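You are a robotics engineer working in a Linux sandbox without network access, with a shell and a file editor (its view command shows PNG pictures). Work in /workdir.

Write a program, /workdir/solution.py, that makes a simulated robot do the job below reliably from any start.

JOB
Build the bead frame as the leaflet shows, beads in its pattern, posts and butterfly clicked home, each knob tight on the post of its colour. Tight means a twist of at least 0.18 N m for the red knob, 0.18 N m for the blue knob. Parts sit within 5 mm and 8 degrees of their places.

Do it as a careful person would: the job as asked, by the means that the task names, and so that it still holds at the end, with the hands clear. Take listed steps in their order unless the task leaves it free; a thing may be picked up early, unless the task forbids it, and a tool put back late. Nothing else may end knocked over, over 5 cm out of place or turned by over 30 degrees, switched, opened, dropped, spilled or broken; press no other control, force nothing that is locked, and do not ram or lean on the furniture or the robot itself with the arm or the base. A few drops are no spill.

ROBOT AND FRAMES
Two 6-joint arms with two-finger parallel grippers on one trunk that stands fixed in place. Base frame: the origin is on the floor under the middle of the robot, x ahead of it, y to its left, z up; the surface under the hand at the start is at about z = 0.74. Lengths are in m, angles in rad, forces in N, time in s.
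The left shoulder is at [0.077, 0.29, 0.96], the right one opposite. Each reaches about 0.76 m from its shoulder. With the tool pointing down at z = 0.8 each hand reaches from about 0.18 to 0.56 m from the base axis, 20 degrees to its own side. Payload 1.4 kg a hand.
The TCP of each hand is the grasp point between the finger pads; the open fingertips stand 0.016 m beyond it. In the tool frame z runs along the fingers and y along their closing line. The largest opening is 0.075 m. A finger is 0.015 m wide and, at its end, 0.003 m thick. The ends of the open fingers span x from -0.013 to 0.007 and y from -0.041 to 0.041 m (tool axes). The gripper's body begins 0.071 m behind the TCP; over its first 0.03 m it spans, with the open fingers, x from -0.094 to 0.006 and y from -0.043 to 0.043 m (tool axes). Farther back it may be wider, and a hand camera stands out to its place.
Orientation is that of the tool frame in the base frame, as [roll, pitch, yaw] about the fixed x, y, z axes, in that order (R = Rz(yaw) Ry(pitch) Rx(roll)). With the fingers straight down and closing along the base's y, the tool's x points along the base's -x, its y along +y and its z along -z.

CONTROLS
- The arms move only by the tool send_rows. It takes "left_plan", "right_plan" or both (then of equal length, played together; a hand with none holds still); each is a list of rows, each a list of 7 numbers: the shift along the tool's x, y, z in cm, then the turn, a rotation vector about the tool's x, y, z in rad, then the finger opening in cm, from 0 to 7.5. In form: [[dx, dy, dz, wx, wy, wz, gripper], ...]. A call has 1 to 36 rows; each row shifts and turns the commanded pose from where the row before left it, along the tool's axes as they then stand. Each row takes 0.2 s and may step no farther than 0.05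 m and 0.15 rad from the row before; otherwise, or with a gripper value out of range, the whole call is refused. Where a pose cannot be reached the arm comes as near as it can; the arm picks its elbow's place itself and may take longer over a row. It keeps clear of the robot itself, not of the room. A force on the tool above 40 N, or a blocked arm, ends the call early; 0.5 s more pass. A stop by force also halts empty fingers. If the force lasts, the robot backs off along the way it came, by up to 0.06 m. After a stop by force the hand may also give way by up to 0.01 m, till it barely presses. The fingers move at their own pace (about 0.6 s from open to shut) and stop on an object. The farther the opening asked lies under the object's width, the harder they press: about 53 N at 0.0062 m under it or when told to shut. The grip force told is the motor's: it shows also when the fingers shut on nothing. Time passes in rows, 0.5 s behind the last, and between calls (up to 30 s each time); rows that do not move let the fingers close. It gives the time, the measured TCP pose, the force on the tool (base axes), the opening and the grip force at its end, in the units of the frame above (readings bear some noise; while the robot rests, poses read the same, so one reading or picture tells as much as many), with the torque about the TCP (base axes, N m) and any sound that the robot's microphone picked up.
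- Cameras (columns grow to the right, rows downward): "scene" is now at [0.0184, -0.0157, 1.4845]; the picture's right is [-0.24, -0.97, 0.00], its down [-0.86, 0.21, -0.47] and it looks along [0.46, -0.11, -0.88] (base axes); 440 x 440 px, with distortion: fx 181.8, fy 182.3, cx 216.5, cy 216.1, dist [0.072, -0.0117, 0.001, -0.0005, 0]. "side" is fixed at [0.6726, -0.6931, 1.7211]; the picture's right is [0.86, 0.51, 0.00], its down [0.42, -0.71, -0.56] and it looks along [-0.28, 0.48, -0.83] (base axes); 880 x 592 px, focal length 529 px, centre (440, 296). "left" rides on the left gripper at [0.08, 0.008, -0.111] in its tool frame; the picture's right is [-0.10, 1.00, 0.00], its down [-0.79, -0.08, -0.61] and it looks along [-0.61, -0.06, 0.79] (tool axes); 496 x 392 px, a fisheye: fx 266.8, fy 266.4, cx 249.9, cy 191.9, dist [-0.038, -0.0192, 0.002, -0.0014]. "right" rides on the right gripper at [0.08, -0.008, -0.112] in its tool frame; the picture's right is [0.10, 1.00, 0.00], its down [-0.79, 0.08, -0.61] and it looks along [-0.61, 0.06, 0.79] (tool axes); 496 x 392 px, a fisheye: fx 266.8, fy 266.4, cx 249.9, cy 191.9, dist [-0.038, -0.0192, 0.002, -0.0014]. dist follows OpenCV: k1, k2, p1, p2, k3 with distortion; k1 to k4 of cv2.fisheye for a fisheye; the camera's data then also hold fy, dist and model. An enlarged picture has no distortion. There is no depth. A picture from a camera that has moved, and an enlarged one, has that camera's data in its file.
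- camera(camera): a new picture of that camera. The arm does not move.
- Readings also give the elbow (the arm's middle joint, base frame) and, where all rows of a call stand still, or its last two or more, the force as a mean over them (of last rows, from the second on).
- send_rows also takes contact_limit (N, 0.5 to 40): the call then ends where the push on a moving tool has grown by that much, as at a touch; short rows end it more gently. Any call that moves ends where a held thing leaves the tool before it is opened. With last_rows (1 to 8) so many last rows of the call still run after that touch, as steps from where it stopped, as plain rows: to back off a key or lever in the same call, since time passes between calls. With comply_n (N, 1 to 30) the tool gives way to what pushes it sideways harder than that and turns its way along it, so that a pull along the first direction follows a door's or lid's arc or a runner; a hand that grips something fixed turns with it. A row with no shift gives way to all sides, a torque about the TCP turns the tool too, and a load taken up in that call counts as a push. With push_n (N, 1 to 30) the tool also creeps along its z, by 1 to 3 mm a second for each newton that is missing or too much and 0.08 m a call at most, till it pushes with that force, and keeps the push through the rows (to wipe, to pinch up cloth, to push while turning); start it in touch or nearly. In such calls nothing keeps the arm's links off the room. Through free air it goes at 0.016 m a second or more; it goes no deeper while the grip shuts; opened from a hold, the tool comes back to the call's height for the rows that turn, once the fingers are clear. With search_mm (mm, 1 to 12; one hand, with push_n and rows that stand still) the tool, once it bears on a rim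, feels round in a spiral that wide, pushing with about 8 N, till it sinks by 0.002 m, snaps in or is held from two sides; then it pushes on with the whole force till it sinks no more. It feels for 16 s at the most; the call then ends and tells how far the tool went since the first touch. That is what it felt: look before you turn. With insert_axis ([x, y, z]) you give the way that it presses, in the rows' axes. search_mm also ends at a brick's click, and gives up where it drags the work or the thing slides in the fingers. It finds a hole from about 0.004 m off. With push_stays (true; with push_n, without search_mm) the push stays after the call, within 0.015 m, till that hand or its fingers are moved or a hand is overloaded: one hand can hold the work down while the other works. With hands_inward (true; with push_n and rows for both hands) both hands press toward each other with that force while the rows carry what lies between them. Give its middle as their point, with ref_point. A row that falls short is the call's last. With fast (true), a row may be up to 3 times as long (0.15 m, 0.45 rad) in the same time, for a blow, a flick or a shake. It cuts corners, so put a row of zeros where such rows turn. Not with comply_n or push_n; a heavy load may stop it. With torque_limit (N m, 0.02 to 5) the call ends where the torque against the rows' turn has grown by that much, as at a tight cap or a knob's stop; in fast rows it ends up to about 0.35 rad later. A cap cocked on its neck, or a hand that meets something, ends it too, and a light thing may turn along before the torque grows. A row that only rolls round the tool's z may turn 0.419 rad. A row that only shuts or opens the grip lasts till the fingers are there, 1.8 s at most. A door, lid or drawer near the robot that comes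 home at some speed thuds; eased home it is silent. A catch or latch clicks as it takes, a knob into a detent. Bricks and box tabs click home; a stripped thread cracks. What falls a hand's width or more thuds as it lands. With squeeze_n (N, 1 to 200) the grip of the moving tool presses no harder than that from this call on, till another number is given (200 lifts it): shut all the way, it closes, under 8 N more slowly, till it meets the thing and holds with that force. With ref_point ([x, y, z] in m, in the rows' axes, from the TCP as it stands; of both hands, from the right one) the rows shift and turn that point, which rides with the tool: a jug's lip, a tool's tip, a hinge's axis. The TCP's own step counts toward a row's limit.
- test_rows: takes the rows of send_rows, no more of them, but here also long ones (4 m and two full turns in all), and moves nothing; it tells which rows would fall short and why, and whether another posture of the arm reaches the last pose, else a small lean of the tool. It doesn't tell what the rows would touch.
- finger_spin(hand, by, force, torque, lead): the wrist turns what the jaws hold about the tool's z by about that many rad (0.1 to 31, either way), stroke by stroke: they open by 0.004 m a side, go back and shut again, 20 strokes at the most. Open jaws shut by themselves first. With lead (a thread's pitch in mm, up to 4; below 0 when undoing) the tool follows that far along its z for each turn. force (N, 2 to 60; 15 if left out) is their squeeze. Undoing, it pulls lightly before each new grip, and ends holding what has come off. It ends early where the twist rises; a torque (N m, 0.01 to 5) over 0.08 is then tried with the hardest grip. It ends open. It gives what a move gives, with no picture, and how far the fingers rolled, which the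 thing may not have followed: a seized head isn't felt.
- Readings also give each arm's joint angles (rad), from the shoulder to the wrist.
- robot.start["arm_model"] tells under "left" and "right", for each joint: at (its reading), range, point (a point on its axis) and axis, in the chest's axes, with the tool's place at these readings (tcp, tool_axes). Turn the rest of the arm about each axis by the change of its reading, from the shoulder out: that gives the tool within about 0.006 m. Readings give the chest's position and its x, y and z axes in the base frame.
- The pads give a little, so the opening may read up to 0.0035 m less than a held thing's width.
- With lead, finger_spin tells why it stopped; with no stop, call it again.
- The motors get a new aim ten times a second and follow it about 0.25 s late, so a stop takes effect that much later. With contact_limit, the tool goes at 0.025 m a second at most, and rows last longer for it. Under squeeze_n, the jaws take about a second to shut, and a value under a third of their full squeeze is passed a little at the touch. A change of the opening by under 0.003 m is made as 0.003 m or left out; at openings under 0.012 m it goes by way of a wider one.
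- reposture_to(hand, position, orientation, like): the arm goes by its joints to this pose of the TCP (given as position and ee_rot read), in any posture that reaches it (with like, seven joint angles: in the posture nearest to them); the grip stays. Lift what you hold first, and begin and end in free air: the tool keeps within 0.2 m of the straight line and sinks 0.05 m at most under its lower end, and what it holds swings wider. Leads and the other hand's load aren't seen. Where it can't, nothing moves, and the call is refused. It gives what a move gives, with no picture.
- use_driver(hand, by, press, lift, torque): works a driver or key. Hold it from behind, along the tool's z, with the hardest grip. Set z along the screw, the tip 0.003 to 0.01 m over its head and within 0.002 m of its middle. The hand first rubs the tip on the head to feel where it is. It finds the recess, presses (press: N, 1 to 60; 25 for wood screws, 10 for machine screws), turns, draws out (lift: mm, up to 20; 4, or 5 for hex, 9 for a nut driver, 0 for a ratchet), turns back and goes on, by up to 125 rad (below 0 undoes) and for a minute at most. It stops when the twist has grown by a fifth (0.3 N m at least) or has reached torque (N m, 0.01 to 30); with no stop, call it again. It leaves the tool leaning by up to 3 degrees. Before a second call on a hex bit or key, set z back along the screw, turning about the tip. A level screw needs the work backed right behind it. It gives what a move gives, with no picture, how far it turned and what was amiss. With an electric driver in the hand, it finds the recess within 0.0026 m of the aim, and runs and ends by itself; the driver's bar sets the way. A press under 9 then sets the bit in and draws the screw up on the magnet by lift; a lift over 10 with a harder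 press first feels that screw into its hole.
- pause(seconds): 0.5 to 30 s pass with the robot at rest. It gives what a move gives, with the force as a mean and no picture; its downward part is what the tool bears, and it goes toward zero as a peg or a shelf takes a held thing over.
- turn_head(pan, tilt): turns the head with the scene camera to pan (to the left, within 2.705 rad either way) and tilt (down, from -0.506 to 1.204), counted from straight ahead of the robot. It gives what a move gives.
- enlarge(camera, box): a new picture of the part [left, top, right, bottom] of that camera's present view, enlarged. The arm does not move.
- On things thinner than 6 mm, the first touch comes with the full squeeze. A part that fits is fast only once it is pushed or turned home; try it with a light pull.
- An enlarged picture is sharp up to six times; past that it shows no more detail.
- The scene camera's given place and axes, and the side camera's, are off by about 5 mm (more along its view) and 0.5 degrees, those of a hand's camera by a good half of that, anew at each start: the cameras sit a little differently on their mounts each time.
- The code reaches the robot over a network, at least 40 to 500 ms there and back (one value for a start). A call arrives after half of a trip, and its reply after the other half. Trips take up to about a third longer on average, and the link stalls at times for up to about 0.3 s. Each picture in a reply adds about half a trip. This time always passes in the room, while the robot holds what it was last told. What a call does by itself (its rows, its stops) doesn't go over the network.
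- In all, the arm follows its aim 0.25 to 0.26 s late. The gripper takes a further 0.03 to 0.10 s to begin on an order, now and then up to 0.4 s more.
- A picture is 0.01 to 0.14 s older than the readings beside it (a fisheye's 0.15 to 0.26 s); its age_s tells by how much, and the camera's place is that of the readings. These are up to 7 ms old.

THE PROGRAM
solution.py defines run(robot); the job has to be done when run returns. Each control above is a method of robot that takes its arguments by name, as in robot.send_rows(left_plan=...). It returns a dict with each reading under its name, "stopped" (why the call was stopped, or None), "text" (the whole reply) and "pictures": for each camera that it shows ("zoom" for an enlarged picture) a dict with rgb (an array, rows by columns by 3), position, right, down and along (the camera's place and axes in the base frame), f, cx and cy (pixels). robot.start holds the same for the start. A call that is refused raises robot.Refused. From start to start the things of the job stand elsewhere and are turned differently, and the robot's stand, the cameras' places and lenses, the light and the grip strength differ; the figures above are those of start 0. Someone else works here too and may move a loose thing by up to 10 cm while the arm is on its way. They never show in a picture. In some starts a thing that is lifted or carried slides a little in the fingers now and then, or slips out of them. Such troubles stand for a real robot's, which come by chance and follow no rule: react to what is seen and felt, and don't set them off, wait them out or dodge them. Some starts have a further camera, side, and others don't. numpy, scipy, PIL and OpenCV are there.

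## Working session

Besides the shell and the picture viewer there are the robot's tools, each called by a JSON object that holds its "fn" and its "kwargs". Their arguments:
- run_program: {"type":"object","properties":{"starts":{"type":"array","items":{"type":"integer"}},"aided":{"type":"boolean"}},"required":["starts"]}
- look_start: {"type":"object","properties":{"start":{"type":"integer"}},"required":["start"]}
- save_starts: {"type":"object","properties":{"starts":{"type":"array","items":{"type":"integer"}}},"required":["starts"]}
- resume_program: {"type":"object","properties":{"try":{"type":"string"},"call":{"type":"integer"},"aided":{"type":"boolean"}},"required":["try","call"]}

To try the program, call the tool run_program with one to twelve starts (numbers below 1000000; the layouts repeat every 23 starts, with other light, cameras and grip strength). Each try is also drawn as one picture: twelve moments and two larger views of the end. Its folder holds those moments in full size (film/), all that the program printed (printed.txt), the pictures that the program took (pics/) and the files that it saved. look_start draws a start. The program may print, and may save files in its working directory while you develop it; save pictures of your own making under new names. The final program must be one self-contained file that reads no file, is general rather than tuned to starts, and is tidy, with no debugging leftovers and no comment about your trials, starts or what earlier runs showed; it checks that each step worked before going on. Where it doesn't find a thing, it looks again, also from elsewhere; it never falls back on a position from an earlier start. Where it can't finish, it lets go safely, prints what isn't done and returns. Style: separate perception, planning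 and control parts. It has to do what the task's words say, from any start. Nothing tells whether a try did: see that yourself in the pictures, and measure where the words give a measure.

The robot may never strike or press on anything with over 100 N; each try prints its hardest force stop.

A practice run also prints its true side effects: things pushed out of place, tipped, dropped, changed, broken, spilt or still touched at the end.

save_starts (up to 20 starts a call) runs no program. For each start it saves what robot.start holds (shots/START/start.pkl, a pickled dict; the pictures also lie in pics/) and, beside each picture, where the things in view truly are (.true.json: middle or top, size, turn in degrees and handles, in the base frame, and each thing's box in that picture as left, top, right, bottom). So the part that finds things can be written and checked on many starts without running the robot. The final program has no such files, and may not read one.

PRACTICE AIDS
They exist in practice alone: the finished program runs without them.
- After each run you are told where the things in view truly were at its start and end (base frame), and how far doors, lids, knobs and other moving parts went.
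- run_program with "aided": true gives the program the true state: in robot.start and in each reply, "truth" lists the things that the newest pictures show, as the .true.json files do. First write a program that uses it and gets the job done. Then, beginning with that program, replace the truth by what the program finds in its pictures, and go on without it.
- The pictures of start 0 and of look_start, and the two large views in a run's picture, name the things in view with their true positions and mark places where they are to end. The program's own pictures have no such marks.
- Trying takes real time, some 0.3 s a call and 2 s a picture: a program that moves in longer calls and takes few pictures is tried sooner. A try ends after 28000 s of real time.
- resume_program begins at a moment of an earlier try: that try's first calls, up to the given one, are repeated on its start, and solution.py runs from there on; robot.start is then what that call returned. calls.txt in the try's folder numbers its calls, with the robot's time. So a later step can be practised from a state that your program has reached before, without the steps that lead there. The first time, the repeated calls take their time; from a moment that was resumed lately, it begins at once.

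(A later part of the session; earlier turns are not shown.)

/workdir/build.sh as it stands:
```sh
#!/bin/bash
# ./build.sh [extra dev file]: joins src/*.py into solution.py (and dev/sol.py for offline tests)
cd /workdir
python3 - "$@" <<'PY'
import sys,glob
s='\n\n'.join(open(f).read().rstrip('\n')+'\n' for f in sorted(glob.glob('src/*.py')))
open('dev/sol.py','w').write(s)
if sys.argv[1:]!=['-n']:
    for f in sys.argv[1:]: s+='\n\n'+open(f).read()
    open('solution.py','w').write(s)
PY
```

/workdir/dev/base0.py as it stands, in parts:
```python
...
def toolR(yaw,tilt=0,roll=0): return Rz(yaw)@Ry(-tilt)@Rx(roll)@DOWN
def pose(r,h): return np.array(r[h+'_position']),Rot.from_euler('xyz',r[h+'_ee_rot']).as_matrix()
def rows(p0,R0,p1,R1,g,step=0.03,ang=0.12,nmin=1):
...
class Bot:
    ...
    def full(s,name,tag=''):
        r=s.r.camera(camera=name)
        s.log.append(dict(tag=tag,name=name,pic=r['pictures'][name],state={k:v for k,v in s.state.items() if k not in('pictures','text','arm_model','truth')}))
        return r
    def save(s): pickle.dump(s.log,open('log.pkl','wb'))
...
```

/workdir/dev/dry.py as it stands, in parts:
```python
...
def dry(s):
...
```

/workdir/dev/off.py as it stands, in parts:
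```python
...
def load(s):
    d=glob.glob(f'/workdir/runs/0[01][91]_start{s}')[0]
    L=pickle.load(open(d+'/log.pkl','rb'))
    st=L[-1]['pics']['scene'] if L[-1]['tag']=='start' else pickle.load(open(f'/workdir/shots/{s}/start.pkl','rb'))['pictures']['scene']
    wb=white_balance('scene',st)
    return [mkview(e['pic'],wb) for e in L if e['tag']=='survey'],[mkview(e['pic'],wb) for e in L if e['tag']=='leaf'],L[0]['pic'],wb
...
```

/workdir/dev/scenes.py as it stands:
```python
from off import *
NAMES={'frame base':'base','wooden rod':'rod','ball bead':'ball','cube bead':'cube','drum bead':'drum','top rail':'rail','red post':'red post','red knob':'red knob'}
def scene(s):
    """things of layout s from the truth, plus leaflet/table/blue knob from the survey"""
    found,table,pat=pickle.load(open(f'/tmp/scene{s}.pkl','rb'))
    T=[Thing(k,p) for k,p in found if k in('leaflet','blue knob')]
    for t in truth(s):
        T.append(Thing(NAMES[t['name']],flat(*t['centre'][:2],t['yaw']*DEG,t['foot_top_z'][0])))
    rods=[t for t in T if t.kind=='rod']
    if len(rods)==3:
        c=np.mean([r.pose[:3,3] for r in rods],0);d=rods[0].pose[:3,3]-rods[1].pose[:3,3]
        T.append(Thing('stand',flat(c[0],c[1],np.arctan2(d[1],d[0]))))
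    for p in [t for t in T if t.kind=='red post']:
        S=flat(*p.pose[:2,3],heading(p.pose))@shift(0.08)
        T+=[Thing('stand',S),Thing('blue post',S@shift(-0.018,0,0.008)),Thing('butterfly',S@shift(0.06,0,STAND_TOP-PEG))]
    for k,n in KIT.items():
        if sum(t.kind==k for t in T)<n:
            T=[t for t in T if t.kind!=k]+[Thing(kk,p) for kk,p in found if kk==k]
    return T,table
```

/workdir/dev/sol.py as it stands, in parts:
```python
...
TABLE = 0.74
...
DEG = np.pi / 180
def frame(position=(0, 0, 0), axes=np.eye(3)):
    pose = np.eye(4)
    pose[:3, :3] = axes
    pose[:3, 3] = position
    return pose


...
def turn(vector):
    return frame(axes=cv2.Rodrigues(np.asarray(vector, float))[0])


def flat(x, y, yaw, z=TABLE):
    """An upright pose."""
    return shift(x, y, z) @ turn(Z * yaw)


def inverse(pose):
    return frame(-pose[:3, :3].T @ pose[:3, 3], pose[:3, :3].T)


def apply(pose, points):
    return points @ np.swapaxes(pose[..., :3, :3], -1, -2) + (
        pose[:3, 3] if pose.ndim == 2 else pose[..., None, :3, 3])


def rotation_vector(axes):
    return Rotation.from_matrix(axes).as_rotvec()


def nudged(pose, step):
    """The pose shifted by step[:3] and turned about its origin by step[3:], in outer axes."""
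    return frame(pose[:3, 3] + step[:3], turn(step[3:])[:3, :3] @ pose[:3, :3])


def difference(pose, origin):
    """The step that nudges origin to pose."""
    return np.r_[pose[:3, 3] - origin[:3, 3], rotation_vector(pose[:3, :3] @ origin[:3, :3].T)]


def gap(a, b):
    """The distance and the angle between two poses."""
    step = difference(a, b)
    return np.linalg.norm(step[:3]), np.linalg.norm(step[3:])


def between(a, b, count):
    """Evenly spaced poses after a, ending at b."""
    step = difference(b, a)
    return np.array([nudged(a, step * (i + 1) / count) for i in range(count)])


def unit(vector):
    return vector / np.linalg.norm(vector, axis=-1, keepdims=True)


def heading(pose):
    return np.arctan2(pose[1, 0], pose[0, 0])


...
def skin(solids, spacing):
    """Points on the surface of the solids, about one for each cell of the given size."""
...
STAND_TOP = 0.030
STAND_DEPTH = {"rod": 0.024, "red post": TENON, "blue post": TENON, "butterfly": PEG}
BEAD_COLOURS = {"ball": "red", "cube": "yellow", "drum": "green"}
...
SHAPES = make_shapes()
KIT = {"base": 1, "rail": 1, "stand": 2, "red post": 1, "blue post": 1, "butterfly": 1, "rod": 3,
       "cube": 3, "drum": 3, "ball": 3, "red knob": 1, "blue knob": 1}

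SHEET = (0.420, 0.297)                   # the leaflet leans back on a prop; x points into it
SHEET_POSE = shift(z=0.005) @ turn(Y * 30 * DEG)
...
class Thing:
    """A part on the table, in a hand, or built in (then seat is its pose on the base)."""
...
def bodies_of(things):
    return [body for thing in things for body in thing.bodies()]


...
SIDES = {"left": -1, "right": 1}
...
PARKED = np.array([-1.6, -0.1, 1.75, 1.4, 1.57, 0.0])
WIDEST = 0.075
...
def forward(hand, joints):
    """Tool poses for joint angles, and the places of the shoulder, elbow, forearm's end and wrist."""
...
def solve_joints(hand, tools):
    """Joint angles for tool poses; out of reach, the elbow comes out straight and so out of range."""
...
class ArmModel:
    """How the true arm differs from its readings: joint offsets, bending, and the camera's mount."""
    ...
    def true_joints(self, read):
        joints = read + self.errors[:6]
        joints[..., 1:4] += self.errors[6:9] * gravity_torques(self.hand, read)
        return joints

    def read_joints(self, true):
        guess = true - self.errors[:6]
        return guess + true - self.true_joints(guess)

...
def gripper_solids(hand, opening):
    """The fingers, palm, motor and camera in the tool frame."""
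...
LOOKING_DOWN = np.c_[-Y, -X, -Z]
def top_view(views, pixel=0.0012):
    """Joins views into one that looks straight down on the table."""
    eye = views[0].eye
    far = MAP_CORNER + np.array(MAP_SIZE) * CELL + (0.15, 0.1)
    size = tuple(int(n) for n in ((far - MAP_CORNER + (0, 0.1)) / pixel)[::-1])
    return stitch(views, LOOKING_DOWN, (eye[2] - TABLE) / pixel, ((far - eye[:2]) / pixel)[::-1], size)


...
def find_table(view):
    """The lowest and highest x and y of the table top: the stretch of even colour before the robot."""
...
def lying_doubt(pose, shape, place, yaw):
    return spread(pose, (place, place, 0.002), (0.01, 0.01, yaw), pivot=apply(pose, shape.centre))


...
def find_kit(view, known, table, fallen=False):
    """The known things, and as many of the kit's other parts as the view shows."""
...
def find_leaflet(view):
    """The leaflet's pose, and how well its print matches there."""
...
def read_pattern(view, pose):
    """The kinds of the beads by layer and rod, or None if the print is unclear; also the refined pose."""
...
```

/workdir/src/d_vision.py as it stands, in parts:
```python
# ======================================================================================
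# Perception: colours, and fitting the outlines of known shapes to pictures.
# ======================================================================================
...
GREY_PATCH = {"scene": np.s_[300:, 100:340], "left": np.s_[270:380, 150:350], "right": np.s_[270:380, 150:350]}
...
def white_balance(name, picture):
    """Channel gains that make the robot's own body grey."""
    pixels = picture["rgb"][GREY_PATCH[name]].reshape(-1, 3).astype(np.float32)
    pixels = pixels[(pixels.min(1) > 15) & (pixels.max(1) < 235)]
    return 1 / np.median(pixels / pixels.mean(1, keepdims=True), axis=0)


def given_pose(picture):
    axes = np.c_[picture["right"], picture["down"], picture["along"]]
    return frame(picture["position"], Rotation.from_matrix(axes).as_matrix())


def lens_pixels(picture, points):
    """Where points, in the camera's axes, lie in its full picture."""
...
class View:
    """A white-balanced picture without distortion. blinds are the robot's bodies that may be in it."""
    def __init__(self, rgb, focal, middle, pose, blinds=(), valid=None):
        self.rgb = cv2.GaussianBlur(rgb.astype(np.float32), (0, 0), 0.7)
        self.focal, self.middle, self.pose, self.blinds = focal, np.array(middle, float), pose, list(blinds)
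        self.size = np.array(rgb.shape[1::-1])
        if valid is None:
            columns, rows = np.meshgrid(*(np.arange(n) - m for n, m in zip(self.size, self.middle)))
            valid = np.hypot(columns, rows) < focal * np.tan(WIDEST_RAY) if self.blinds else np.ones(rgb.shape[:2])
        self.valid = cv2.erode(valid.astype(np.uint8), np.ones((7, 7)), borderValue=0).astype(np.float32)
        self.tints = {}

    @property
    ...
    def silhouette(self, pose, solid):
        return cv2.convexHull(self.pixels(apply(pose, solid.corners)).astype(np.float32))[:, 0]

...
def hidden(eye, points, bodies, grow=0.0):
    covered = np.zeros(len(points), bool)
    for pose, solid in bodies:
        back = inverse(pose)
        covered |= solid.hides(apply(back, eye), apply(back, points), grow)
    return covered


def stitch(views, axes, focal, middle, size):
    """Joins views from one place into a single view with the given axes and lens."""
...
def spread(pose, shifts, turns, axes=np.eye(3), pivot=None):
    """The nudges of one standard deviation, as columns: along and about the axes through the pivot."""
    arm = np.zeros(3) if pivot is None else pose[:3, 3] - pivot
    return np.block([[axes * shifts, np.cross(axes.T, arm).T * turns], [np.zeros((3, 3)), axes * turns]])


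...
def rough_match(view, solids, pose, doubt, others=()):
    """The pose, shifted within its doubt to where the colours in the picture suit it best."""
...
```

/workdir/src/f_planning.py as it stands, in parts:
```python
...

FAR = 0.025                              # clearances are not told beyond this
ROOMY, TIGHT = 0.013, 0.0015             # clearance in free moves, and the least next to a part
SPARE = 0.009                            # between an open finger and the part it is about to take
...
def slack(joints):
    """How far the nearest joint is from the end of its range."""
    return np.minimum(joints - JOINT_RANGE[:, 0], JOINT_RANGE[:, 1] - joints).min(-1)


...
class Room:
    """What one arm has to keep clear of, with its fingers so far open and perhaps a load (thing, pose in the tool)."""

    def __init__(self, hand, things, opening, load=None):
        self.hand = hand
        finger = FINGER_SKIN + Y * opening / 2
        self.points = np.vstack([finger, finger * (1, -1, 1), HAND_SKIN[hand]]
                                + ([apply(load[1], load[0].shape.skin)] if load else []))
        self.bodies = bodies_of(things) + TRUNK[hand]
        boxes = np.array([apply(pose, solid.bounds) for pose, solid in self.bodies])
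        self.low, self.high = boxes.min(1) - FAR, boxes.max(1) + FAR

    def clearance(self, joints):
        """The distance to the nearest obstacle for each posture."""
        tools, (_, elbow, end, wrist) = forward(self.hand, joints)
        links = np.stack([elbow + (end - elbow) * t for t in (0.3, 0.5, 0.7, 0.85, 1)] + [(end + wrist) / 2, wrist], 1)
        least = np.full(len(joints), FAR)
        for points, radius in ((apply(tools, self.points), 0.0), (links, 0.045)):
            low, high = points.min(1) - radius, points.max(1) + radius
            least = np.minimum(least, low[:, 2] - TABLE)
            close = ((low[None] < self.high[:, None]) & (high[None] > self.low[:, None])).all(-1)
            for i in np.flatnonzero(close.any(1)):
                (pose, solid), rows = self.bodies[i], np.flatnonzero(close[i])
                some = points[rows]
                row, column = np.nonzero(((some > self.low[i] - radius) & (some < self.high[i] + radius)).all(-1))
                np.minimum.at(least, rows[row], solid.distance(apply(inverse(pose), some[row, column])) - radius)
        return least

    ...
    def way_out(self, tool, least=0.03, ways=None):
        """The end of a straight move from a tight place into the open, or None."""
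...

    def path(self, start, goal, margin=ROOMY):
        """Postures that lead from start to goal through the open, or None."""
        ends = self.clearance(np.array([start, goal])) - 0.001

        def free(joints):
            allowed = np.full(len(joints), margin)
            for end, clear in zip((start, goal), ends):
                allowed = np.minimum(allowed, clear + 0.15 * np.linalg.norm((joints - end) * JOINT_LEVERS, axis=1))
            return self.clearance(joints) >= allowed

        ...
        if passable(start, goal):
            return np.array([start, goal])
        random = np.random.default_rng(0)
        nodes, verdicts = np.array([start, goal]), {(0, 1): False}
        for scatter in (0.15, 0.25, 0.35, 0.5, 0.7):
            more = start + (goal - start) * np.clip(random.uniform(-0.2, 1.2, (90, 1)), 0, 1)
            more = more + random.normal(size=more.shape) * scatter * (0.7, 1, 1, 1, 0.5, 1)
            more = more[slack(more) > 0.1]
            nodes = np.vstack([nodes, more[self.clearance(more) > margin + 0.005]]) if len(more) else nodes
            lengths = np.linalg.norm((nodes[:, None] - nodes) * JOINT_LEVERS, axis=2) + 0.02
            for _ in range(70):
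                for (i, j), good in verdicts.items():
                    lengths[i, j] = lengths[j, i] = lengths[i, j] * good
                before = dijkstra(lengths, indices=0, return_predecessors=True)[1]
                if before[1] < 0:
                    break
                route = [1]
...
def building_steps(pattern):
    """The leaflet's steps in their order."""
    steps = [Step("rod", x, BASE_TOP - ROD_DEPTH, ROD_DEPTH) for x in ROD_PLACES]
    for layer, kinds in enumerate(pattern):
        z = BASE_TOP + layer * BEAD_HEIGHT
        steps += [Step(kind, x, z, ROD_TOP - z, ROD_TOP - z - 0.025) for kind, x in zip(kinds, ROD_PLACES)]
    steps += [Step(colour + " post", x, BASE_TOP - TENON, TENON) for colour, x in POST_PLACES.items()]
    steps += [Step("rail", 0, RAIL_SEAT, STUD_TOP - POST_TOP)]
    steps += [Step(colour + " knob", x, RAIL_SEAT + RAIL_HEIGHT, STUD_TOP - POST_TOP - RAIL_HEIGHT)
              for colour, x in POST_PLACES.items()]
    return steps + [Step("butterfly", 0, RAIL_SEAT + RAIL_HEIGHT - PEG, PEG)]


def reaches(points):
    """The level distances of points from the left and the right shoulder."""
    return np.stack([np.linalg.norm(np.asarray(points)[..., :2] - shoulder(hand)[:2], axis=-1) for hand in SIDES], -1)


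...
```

```bash
cd /workdir
python3 - <<'EOF'
s=open('/workdir/src/f_planning.py').read()
s=s.replace('''    def __init__(self, hand, things, opening, load=None):
        self.hand = hand
''','''    def __init__(self, hand, things, opening, load=None, margin=ROOMY):
        self.hand, self.margin, self.far = hand, margin, margin + 0.012
''')
s=s.replace("boxes.min(1) - FAR, boxes.max(1) + FAR","boxes.min(1) - self.far, boxes.max(1) + self.far").replace("np.full(len(joints), FAR)","np.full(len(joints), self.far)")
s=s.replace("def path(self, start, goal, margin=ROOMY):","def path(self, start, goal):").replace("np.full(len(joints), margin)","np.full(len(joints), self.margin)").replace("> margin + 0.005","> self.margin + 0.005")
s=s.replace("FAR = 0.025                              # clearances are not told beyond this\n","")
s+='''

def lookouts(room, mount, points, things, count, farthest=0.45):
    """Varied postures in the open from which the hand's camera sees most of the points."""
    random, target = np.random.default_rng(0), points.mean(0)
    joints = random.uniform((-1.2, -0.2, 0.8, 0.2, 1.2, -1.5), (1.2, 1.3, 2.2, 1.4, 1.95, 1.5), (6000, 6))
    tools = forward(room.hand, joints)[0]
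    cameras = tools @ mount
    rays = target - cameras[:, :3, 3]
    distances = np.linalg.norm(rays, axis=1)
    good = ((unit(rays) * cameras[:, :3, 2]).sum(1) > np.cos(32 * DEG)) & (unit(rays)[:, 2] < -0.5) & (distances > 0.16)
    good &= (tools[:, 2, 2] < -0.6) & (tools[:, 0, 3] > 0.2)
    good = np.flatnonzero(good & (distances < max(farthest, np.min(distances[good], initial=9) + 0.1)))[:250]
    good = good[room.clearance(joints[good]) > room.margin + 0.005] if len(good) else good
    hand, shares = gripper_solids(room.hand, WIDEST), []
    for i in good:
        seen = unit(apply(inverse(cameras[i]), points))[:, 2] > np.cos(42 * DEG)
        shares.append((seen & ~hidden(cameras[i, :3, 3], points, [(tools[i], s) for s in hand] + bodies_of(things))).mean())
    chosen, shares = [], np.array(shares)
    while len(chosen) < count and shares.max(initial=0) > 0.3:
        apart = np.min([np.linalg.norm((joints[good] - other) * (1, 1, 1, 1, 1, 0.5), axis=1) for other in chosen], 0) if chosen else 0
        best = np.argmax((2 * np.minimum(shares, 0.8) - 2 * distances[good] + np.minimum(apart, 1.0)) - 9 * (shares <= 0.3))
        chosen.append(joints[good[best]])
        shares[best] = 0
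    return chosen
'''
open('/workdir/src/f_planning.py','w').write(s)

s=open('/workdir/src/d_vision.py').read()
s+='''

class Calibration:
    """Finds the errors of both arms and of the head camera from their views of the base."""

    HEAD_DOUBT = np.r_[0.005, 0.005, 0.008, [0.009] * 3]

    def __init__(self, models):
        self.models, self.head_error = models, np.zeros(6)
        self.places, self.sightings = [], []

    def new_place(self, pose):
        self.places.append(np.r_[pose[:2, 3], heading(pose)])

    def camera_pose(self, name, reading):
        """The true pose of a camera; the reading is an arm's joint angles, or the head camera's given pose."""
        if name == "scene":
            return nudged(reading, self.head_error)
        model = self.models[name]
        return forward(name, model.true_joints(reading))[0] @ model.mount

    def add(self, name, view, fit):
        play = spread(fit.pose, [0.0006] * 3, [0.002] * 3, pivot=view.eye) * (0.3 if name == "scene" else 1)
        noise = np.linalg.inv(fit.information + np.diag([1e3] * 3 + [10] * 3)) + play @ play.T
        weight = np.linalg.inv(np.linalg.cholesky(noise))
        self.sightings.append((name, view.reading, inverse(view.pose) @ fit.pose, weight, len(self.places) - 1))

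    def solve(self):
        """Updates the errors, and returns the base's pose at its newest place."""
        size = len(ArmModel.DOUBT)

        def misses(x):
            for i, model in enumerate(self.models.values()):
                model.errors = ArmModel.EXPECTED + ArmModel.DOUBT * x[i * size:(i + 1) * size]
            self.head_error = self.HEAD_DOUBT * x[2 * size:2 * size + 6]
            self.places = list(places + 0.03 * x[2 * size + 6:].reshape(-1, 3))
            return np.concatenate([weight @ difference(self.camera_pose(name, reading) @ seen, flat(*self.places[place]))
                                   for name, reading, seen, weight, place in self.sightings] + [x])

        places = np.array(self.places)
        start = [(model.errors - ArmModel.EXPECTED) / ArmModel.DOUBT for model in self.models.values()]
        start = np.r_[np.concatenate(start), self.head_error / self.HEAD_DOUBT, np.zeros(places.size)]
        self.misses = misses(least_squares(misses, start, loss="soft_l1", f_scale=2.5, max_nfev=8).x)
        return flat(*self.places[-1])
'''
s=s.replace("        self.tints = {}\n","        self.tints, self.reading = {}, None\n")
open('/workdir/src/d_vision.py','w').write(s)
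EOF
cat > src/g_control.py <<'EOF'
# ======================================================================================
# Control: the arms and the cameras.
# ======================================================================================

class Trouble(Exception):
    """A step went wrong in a way that a new look may mend."""


def read_pose(reply, hand):
    return frame(reply[hand + "_position"], Rotation.from_euler("xyz", reply[hand + "_ee_rot"]).as_matrix())


class Arm:
    """One arm. Its methods take true poses; the commands are given in terms of the readings."""

    def __init__(self, robot, hand):
        self.robot, self.hand = robot, hand
        self.note(robot.start)
        self.model = ArmModel(hand, inverse(self.reading) @ given_pose(robot.start["pictures"][hand]))
        self.command, self.trim = self.reading, np.zeros(6)
        self.opening, self.load = WIDEST, None

    def note(self, reply):
        self.reading, self.width = read_pose(reply, self.hand), reply[self.hand + "_width"]

    @property
    def joints(self):
        return self.model.true_joints(solve_joints(self.hand, self.reading))

    @property
    def pose(self):
        return forward(self.hand, self.joints)[0]

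    @property
    def parked(self):
        return np.abs(self.joints - PARKED).max() < 0.15

    def as_read(self, joints):
        return forward(self.hand, self.model.read_joints(joints))[0]

    def rows_to(self, commands):
        rows = []
        for command in commands:
            step = inverse(self.command) @ command
            rows.append([float(v) for v in (*step[:3, 3] * 100, *rotation_vector(step[:3, :3]), self.opening * 100)])
            self.command = command
        return rows

    def finish(self, reply, astray=False):
        """Takes in a reply; where the robot went its own way, later rows start from where it is."""
        self.note(reply)
        if astray or reply["stopped"]:
            self.command, self.trim = self.reading, np.zeros(6)
        if self.load and self.opening == 0 and self.width < self.load.width - 0.008:
            raise Trouble(f"the {self.load.thing.kind} has slipped out of the {self.hand} hand")
        return reply

    def send(self, commands, **options):
        for first in range(0, len(commands), 36):
            reply = self.robot.send_rows(**{self.hand + "_plan": self.rows_to(commands[first:first + 36])}, **options)
            self.finish(reply, astray="push_n" in options or gap(read_pose(reply, self.hand), self.command)[0] > 0.025)
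            if reply["stopped"]:
                break
        return reply

    def commands_along(self, route):
        """A command for each row of a move through postures, slowing down at each of them."""
        commands = []
        for a, b in zip(route, route[1:]):
            fine = np.linspace(0, 1, 40)
            tools = forward(self.hand, a + (b - a) * fine[:, None])[0]
            turns = np.linalg.norm(rotation_vector(np.swapaxes(tools[:-1, :3, :3], 1, 2) @ tools[1:, :3, :3]), axis=1)
            rows = np.maximum(np.linalg.norm(np.diff(tools[:, :3, 3], axis=0), axis=1) / 0.04, turns / 0.125)
            rows = np.r_[0, np.cumsum(np.maximum(rows, np.abs(b - a).max() / 39 / 0.2))] + 1e-9 * fine
            count = int(rows[-1] + 2.2)
            speeds = np.minimum(1, np.minimum(np.arange(count), np.arange(count)[::-1]) * 0.5 + 0.4)
            shares = np.interp(np.cumsum(speeds) / speeds.sum() * rows[-1], rows, fine)
            commands += list(self.as_read(a + (b - a) * shares[:, None]))
        return commands

    def follow(self, route):
        self.trim = np.zeros(6)
        reply = self.send(self.commands_along(route))
        if reply["stopped"] or gap(self.pose, forward(self.hand, route[-1])[0])[0] > 0.025:
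            raise Trouble(f"the {self.hand} arm was held up on its way ({reply['stopped']})")

    def glide(self, *poses, step=0.014, **options):
        """Moves in straight lines through the poses."""
        commands, last = [], self.command
        for pose in poses:
            joints = solve_joints(self.hand, pose)
            if slack(joints) < 0:
                raise Trouble(f"a pose is out of the {self.hand} arm's reach")
            command = nudged(self.as_read(joints), self.trim)
            distance, angle = gap(command, last)
            commands += list(between(last, command, int(max(distance / step, angle / 0.08)) + 1))
            last = command
        return self.send(commands, **options)

    def settle(self, pose, tolerance=0.0006):
        """Makes up for friction and load until the readings show the pose."""
        for _ in range(3):
            miss = difference(pose, self.pose)
            if np.linalg.norm(miss[:3]) < tolerance and np.linalg.norm(miss[3:]) < 12 * tolerance:
                return
            self.trim = np.clip(self.trim + 0.8 * miss, -np.repeat((0.012, 0.05), 3), np.repeat((0.012, 0.05), 3))
            self.glide(pose)

    def fingers(self, opening):
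        self.opening = opening
        return self.send([self.command])

    def press(self, force, search=None, rows=5):
        """Pushes straight down with this force, feeling round for a hole if search (mm) is given."""
        options = {"search_mm": search} if search else {}
        axis = [float(v) for v in -self.pose[2, :3]]
        return self.send([self.command] * rows, push_n=force, insert_axis=axis, **options)


class Load:
    """A thing in a hand: its pose in the tool frame, and its width between the pads."""

    def __init__(self, thing, pose, width):
        self.thing, self.pose, self.width = thing, pose, width


class Cameras:
    def __init__(self, robot, arms):
        self.robot, self.arms = robot, arms
        self.lenses = {name: robot.start["pictures"][name] for name in GREY_PATCH}
        self.gains = {name: white_balance(name, picture) for name, picture in self.lenses.items()}
        self.calibration = Calibration({hand: arm.model for hand, arm in arms.items()})
        self.head = given_pose(self.lenses["scene"])

    def turn_head(self, pan, tilt):
        self.robot.turn_head(pan=pan, tilt=tilt)
        self.head = given_pose(self.robot.camera(camera="scene")["pictures"]["scene"])

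    def pose(self, name):
        reading = self.head if name == "scene" else solve_joints(name, self.arms[name].reading)
        return self.calibration.camera_pose(name, reading)

    def look(self, name, points, pad=0.0):
        """An enlarged view of the points, with pad metres to spare around them."""
        lens, local = self.lenses[name], apply(inverse(self.pose(name)), points)
        size = np.array(lens["rgb"].shape[1::-1])
        pixels = np.clip(lens_pixels(lens, local), 0, size)
        half = np.ptp(pixels, axis=0).max() / 2 + pad * lens["f"] / np.linalg.norm(local, axis=1).mean()
        half = int(np.clip(half, size.max() / 12 + 1, size.min() / 2))
        middle = np.clip((pixels.min(0) + pixels.max(0)) / 2, half, size - half).astype(int)
        for _ in range(3):
            picture = self.robot.enlarge(camera=name, box=[int(v) for v in (*middle - half, *middle + half)])["pictures"]["zoom"]
            reading, blinds = given_pose(picture), []
            if name == "scene":
                break
            arm = self.arms[name]
            before, arm.reading = arm.reading, reading @ inverse(arm.model.given_mount)
            reading = solve_joints(name, arm.reading)
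            blinds = [(arm.pose, solid) for solid in gripper_solids(name, arm.width)]
            if gap(before, arm.reading)[0] < 0.0005:
                break
        view = View(picture["rgb"] * self.gains[name], picture["f"], (picture["cx"] - 0.5, picture["cy"] - 0.5),
                    self.calibration.camera_pose(name, reading), blinds)
        view.reading = reading
        return view
EOF
cat > src/h_job.py <<'EOF'
# ======================================================================================
# The job.
# ======================================================================================

def box_corners(low, high):
    return np.array(list(itertools.product(*zip(low, high))), float)


def corners_of(thing):
    return apply(thing.pose, np.vstack([solid.bounds for solid in thing.shape.solids]))


class Workshop:
    """What is where on the table, and the looks and moves that every step is made of."""

    def __init__(self, robot):
        self.robot = robot
        self.arms = {hand: Arm(robot, hand) for hand in SIDES}
        self.cameras = Cameras(robot, self.arms)
        self.things, self.table, self.base, self.pattern = [], None, None, None
        self.margin = 0.035

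    def others(self, *things):
        return [thing for thing in self.things if thing not in things]

    def loose(self, kind):
        return [thing for thing in self.things if thing.kind == kind and thing.seat is None]

    def room(self, arm):
        if arm.load:
            return Room(arm.hand, self.others(arm.load.thing), arm.width, (arm.load.thing, arm.load.pose), self.margin)
        return Room(arm.hand, self.things, max(arm.width, arm.opening), None, self.margin)

    # ---- moving ----

    def travel(self, arm, joints):
        for other in self.arms.values():
            if other is not arm:
                self.park(other)
        route = self.room(arm).path(arm.joints, joints)
        if route is None:
            raise Trouble(f"there is no clear way for the {arm.hand} arm")
        arm.follow(route)

    def park(self, arm):
        if not arm.parked:
            route = self.room(arm).path(arm.joints, PARKED)
            if route is None:
                raise Trouble(f"there is no clear way to park the {arm.hand} arm")
            arm.follow(route)

    def back_away(self, arm, least=0.01):
        way = self.room(arm).way_out(arm.pose, least)
        if way is not None:
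            arm.glide(way)

    # ---- looking ----

    def view_from_above(self):
        for arm in self.arms.values():
            self.park(arm)
        tiles = [box_corners((x, y, TABLE), (x + 0.42, y + 0.42, TABLE)) for x in (0.1, 0.5) for y in (-1.0, -0.6, -0.2, 0.2)]
        return top_view([self.cameras.look("scene", tile, 0.01) for tile in tiles])

    def read_leaflet(self):
        tiles = [box_corners((0.6, y, TABLE), (0.8, y + 0.6, TABLE + 0.3)) for y in (-0.75, -0.2)]
        axes = LOOKING_DOWN @ turn(X * 50 * DEG)[:3, :3]
        pose, _ = find_leaflet(stitch([self.cameras.look("scene", tile) for tile in tiles], axes, 600, (450, 220), (850, 420)))
        halves = [apply(pose @ SHEET_POSE, box_corners((0, y, 0), (0, y + SHEET[0] / 2, SHEET[1]))) for y in (-SHEET[0] / 2, 0)]
        views = [self.cameras.look("scene", half, 0.02) for half in halves]
        return read_pattern(stitch(views, axes, 1000, (750, 350), (1400, 700)), pose)

    def first_look(self):
        for arm in self.arms.values():
            arm.follow(np.array([arm.joints, np.r_[arm.joints[0], PARKED[1:]], PARKED]))
        self.cameras.turn_head(-0.15, 1.0)
        self.pattern, pose = self.read_leaflet()
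        top = self.view_from_above()
        self.table = find_table(top)
        self.things = find_kit(top, [Thing("leaflet", flat(*pose[:2, 3], heading(pose)))], self.table)
        self.base = self.loose("base")[0]

    def calibrate(self, count):
        """Shows the base to all cameras, to learn how the arms and the cameras truly stand."""
        base, calibration = self.base, self.cameras.calibration
        calibration.new_place(base.pose)
        others = bodies_of(self.others(base))
        for arm in self.arms.values():
            self.park(arm)
        view = self.cameras.look("scene", corners_of(base), 0.02)
        fit = fit_outline([view], base.shape.solids, base.pose, spread(base.pose, [0.01] * 3, [0.03] * 3), others)
        calibration.add("scene", view, fit)
        for arm in self.arms.values():
            todo = lookouts(self.room(arm), arm.model.mount, apply(base.pose, base.shape.skin[::25]), self.others(base), count)
            while todo:
                self.travel(arm, todo.pop(int(np.argmin([np.abs(joints - arm.joints).max() for joints in todo]))))
                view = self.cameras.look(arm.hand, corners_of(base), 0.04)
                doubt = spread(base.pose, [0.012] * 3, [0.05] * 3, pivot=view.eye)
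                start = rough_match(view, base.shape.solids, base.pose, doubt, others)
                fit = fit_outline([view], base.shape.solids, base.pose, doubt, others, 16.0, start)
                if fit.support > 0.5:
                    calibration.add(arm.hand, view, fit)
                    base.pose = calibration.solve()
EOF
cat > dev/hooks.py <<'EOF'
# ---------------- dev hooks (not part of the final program) ----------------
import pickle, time, traceback, base64, zlib
from PIL import Image
np.set_printoptions(precision=4, suppress=True, linewidth=200)
LOGF = open('log.txt', 'w'); CALLS = [0, 0.0]; VIEWS = []
def log(*a):
    LOGF.write(f'[{CALLS[0]} {CALLS[1]:.0f}s] ' + ' '.join(str(x) for x in a) + '\n'); LOGF.flush()
def mm(d): return '(' + ' '.join(f'{v*1000:.1f}' for v in d[:3]) + ' | ' + ' '.join(f'{v/DEG:.1f}' for v in d[3:]) + ')'
class Spy:
    def __init__(s, r): s.__dict__['r'] = r
    def __getattr__(s, n):
        f = getattr(s.r, n)
        if n in ('start', 'Refused'): return f
        def g(**k):
            r = f(**k); CALLS[0] += 1; CALLS[1] = r.get('t', CALLS[1])
            if 'truth' in r: s.__dict__['truth'] = r['truth']
            extra = [l for l in r['text'].split('\n') if l and not l.startswith(('left', 'right', 't:', 'chest', 'head'))]
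            opts = {a: b for a, b in k.items() if not a.endswith('_plan') and a != 'insert_axis'}
            if n not in ('enlarge', 'camera', 'turn_head') and (extra or opts or r['stopped']):
                h = k.get('hand') or ('left' if 'left_plan' in k else 'right')
                log('  call', n, h, opts, 'F', r.get(h + '_ft_force'), 'w', r.get(h + '_width'), ' / '.join(extra)[:420])
            return r
        return g
_fit = fit_outline; QUIET = [False]
def overlay(view, solids, poses):
    im = np.ascontiguousarray(np.clip(view.rgb, 0, 255).astype(np.uint8))
    for pose, col in poses:
        for s in solids:
            if view.local(apply(pose, s.corners))[:, 2].min() > 0.01:
                cv2.polylines(im, [np.round(np.clip(view.silhouette(pose, s), -3000, 3000) * 8).astype(np.int32)], True, col, 1, cv2.LINE_AA, 3)
    return im
def kind_of(solids):
    return next((k for k, s in SHAPES.items() if solids[0] is s.solids[0]), '?')
def fit_outline(views, solids, pose, doubt, others=(), reach=6.0, start=None):
    f = _fit(views, solids, pose, doubt, others, reach, start)
    if views[0].reading is not None:
        k = kind_of(solids)
        log('  fit', k, mm(difference(f.pose, pose)), f'sup {f.support:.2f} n {f.seen}')
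        Image.fromarray(overlay(views[0], solids, [(pose, (255, 0, 255)), (f.pose, (0, 255, 255))])).save(f'f{CALLS[0]:04d}_{k.replace(" ", "")}.jpg', quality=88)
    return f
def keep(view, tag, **k):
    VIEWS.append(dict(tag=tag, rgb=np.clip(view.raw, 0, 255).astype(np.uint8), focal=view.focal, middle=view.middle, pose=view.pose, **k))
    pickle.dump(VIEWS, open('views.pkl', 'wb'))
_vinit = View.__init__
def vinit(s, rgb, *a, **k): _vinit(s, rgb, *a, **k); s.raw = rgb
View.__init__ = vinit
def traced(cls, *names):
    for n in names:
        def wrap(f, n=n):
            def g(s, *a, **k):
                log(n, *[getattr(x, 'kind', getattr(x, 'hand', '')) for x in a]); return f(s, *a, **k)
            return g
        setattr(cls, n, wrap(getattr(cls, n)))
EOF
cat > dev/exp1.py <<'EOF'
def run(robot):
    w = Workshop(Spy(robot))
    try:
        t0=time.process_time()
        w.first_look(); log('things', [(t.kind, t.pose[:2, 3].round(3).tolist()) for t in w.things], w.pattern, time.process_time()-t0)
        w.calibrate(6)
        c = w.cameras.calibration
        for h in SIDES: log(h, np.degrees(c.models[h].errors[:6]).round(2), (c.models[h].errors[6:] * 1000).round(1))
        log('head', mm(c.head_error), 'base', c.places, 'rms', np.sqrt((c.misses[:6 * len(c.sightings)].reshape(-1, 6) ** 2).mean(1)).round(1), time.process_time()-t0)
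        w.margin = 0.025
        top = w.view_from_above(); w.things = find_kit(top, w.things[:1], w.table); w.base = w.loose('base')[0]
        log('things', [(t.kind, t.pose[:2, 3].round(4).tolist()) for t in w.things])
        for kind, h, n in (('ball', 'left', 2), ('cube', 'left', 2), ('drum', 'left', 2), ('red knob', 'right', 3), ('butterfly', 'right', 3), ('red post', 'right', 2), ('rail', 'right', 2)):
            arm = w.arms[h]; t = min(w.loose(kind), key=lambda t: abs(reaches(t.centre)[list(SIDES).index(h)] - 0.4))
            for q in lookouts(w.room(arm), arm.model.mount, apply(t.pose, t.shape.skin[::5]), w.others(t), n, 0.25):
                w.travel(arm, q); v = w.cameras.look(h, corners_of(t), 0.008)
                doubt = lying_doubt(t.pose, t.shape, 0.004, 0.1); oth = bodies_of(w.others(t))
                f = fit_outline([v], t.shape.solids, t.pose, doubt, oth, 10.0, rough_match(v, t.shape.solids, t.pose, doubt, oth)); keep(v, kind, thing=f.pose)
        v = w.cameras.look(h, apply(arm.pose, box_corners((-0.03, -0.05, -0.03), (0.006, 0.05, 0.016))), 0.005)
        Image.fromarray(overlay(v, [s for p, s in v.blinds], [(arm.pose, (0, 255, 255))])).save('grip.jpg')
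    except Exception:
        log(traceback.format_exc()); print(traceback.format_exc()[-600:])
EOF
./build.sh dev/hooks.py dev/exp1.py
```

```text
(no output)
```

{"fn": "run_program", "kwargs": {"starts": [0]}}

```text
start 0: the program ran to its end; ended at 24 s after 17 calls; force stops 0; side effects: none; picture: runs/012_start0/film.png
truly, at the start (base frame, m): frame base middle [0.468, -0.183, 0.762], turned -91.0 degrees; wooden rod middle [0.537, 0.181, 0.827], turned 177.0 degrees; wooden rod middle [0.534, 0.116, 0.827], turned 177.0 degrees; wooden rod middle [0.531, 0.051, 0.827], turned 177.0 degrees; ball bead middle [0.288, -0.102, 0.757], turned -140.0 degrees; ball bead middle [0.399, 0.05, 0.757], turned -10.0 degrees; ball bead middle [0.624, 0.166, 0.757], turned -168.0 degrees; cube bead middle [0.289, 0.246, 0.757], turned -87.0 degrees; cube bead middle [0.319, 0.364, 0.757], turned 53.0 degrees; cube bead middle [0.502, 0.268, 0.757], turned -24.0 degrees; drum bead middle [0.478, 0.343, 0.757], turned -124.0 degrees; drum bead middle [0.228, 0.032, 0.757], turned 132.0 degrees; drum bead middle [0.369, 0.294, 0.757], turned 169.0 degrees; top rail middle [0.247, -0.426, 0.754], turned -82.0 degrees; red post middle [0.524, -0.452, 0.843], turned -101.0 degrees; red knob middle [0.352, -0.306, 0.75], turned 63.0 degrees
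truly, at the end (base frame, m): frame base middle [0.468, -0.183, 0.762], turned -91.0 degrees; wooden rod middle [0.537, 0.181, 0.827], turned 177.0 degrees; wooden rod middle [0.534, 0.116, 0.827], turned 177.0 degrees; wooden rod middle [0.531, 0.051, 0.827], turned 177.0 degrees; ball bead middle [0.288, -0.102, 0.757], turned -140.0 degrees; ball bead middle [0.399, 0.05, 0.757], turned -10.0 degrees; ball bead middle [0.624, 0.166, 0.757], turned -168.0 degrees; cube bead middle [0.289, 0.246, 0.757], turned -87.0 degrees; cube bead middle [0.319, 0.364, 0.757], turned 53.0 degrees; cube bead middle [0.502, 0.268, 0.757], turned -24.0 degrees; drum bead middle [0.478, 0.343, 0.757], turned -124.0 degrees; drum bead middle [0.228, 0.032, 0.757], turned 132.0 degrees; drum bead middle [0.369, 0.294, 0.757], turned 169.0 degrees; top rail middle [0.247, -0.426, 0.754], turned -82.0 degrees; red post middle [0.524, -0.452, 0.843], turned -101.0 degrees; red knob middle [0.352, -0.306, 0.75], turned 63.0 degrees
Traceback (most recent call last):
  File "solution.py", line 1701, in run
    log('head', mm(c.head_error), 'base', c.places, 'rms', np.sqrt((c.misses[:6 * len(c.sightings)].reshape(-1, 6) ** 2).mean(1)).round(1), time.process_time()-t0)
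                                                                    ^^^^^^^^
AttributeError: 'Calibration' object has no attribute 'misses'
```

```bash
cd /workdir; d=$(ls -d runs/* | tail -1); echo $d; cut -c1-700 $d/log.txt; ls $d | head -50
```

```text
runs/012_start0
[16 12s] things [('leaflet', [0.635, -0.148]), ('base', [0.462, -0.183]), ('rail', [0.241, -0.429]), ('stand', [0.531, 0.118]), ('red post', [0.52, -0.455]), ('blue post', [0.508, -0.516]), ('rod', [0.534, 0.181]), ('rod', [0.529, 0.05]), ('cube', [0.495, 0.268]), ('cube', [0.282, 0.247]), ('cube', [0.313, 0.365]), ('drum', [0.224, 0.032]), ('drum', [0.362, 0.294]), ('drum', [0.473, 0.344]), ('ball', [0.283, -0.103]), ('ball', [0.395, 0.05]), ('ball', [0.62, 0.167]), ('red knob', [0.347, -0.308]), ('stand', [0.506, -0.532]), ('butterfly', [0.496, -0.599]), ('rod', [0.532, 0.12]), ('blue knob', [0.349, -0.452])] [['ball', 'cube', 'drum'], ['drum', 'ball', 'cube'], ['cube', 'drum', 'ball']] 6.
[17 12s]   fit base (-0.6 -0.0 0.9 | 0.1 0.2 0.1) sup 0.99 n 267
[17 12s] left [0. 0. 0. 0. 0. 0.] [2. 3. 5. 0. 0. 0. 0. 0. 0.]
[17 12s] right [0. 0. 0. 0. 0. 0.] [2. 3. 5. 0. 0. 0. 0. 0. 0.]
[17 12s] Traceback (most recent call last):
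  File "solution.py", line 1701, in run
    log('head', mm(c.head_error), 'base', c.places, 'rms', np.sqrt((c.misses[:6 * len(c.sightings)].reshape(-1, 6) ** 2).mean(1)).round(1), time.process_time()-t0)
                                                                    ^^^^^^^^
AttributeError: 'Calibration' object has no attribute 'misses'

calls.txt
f0017_base.jpg
film
film.png
log.txt
pics
printed.txt
solution.py
```

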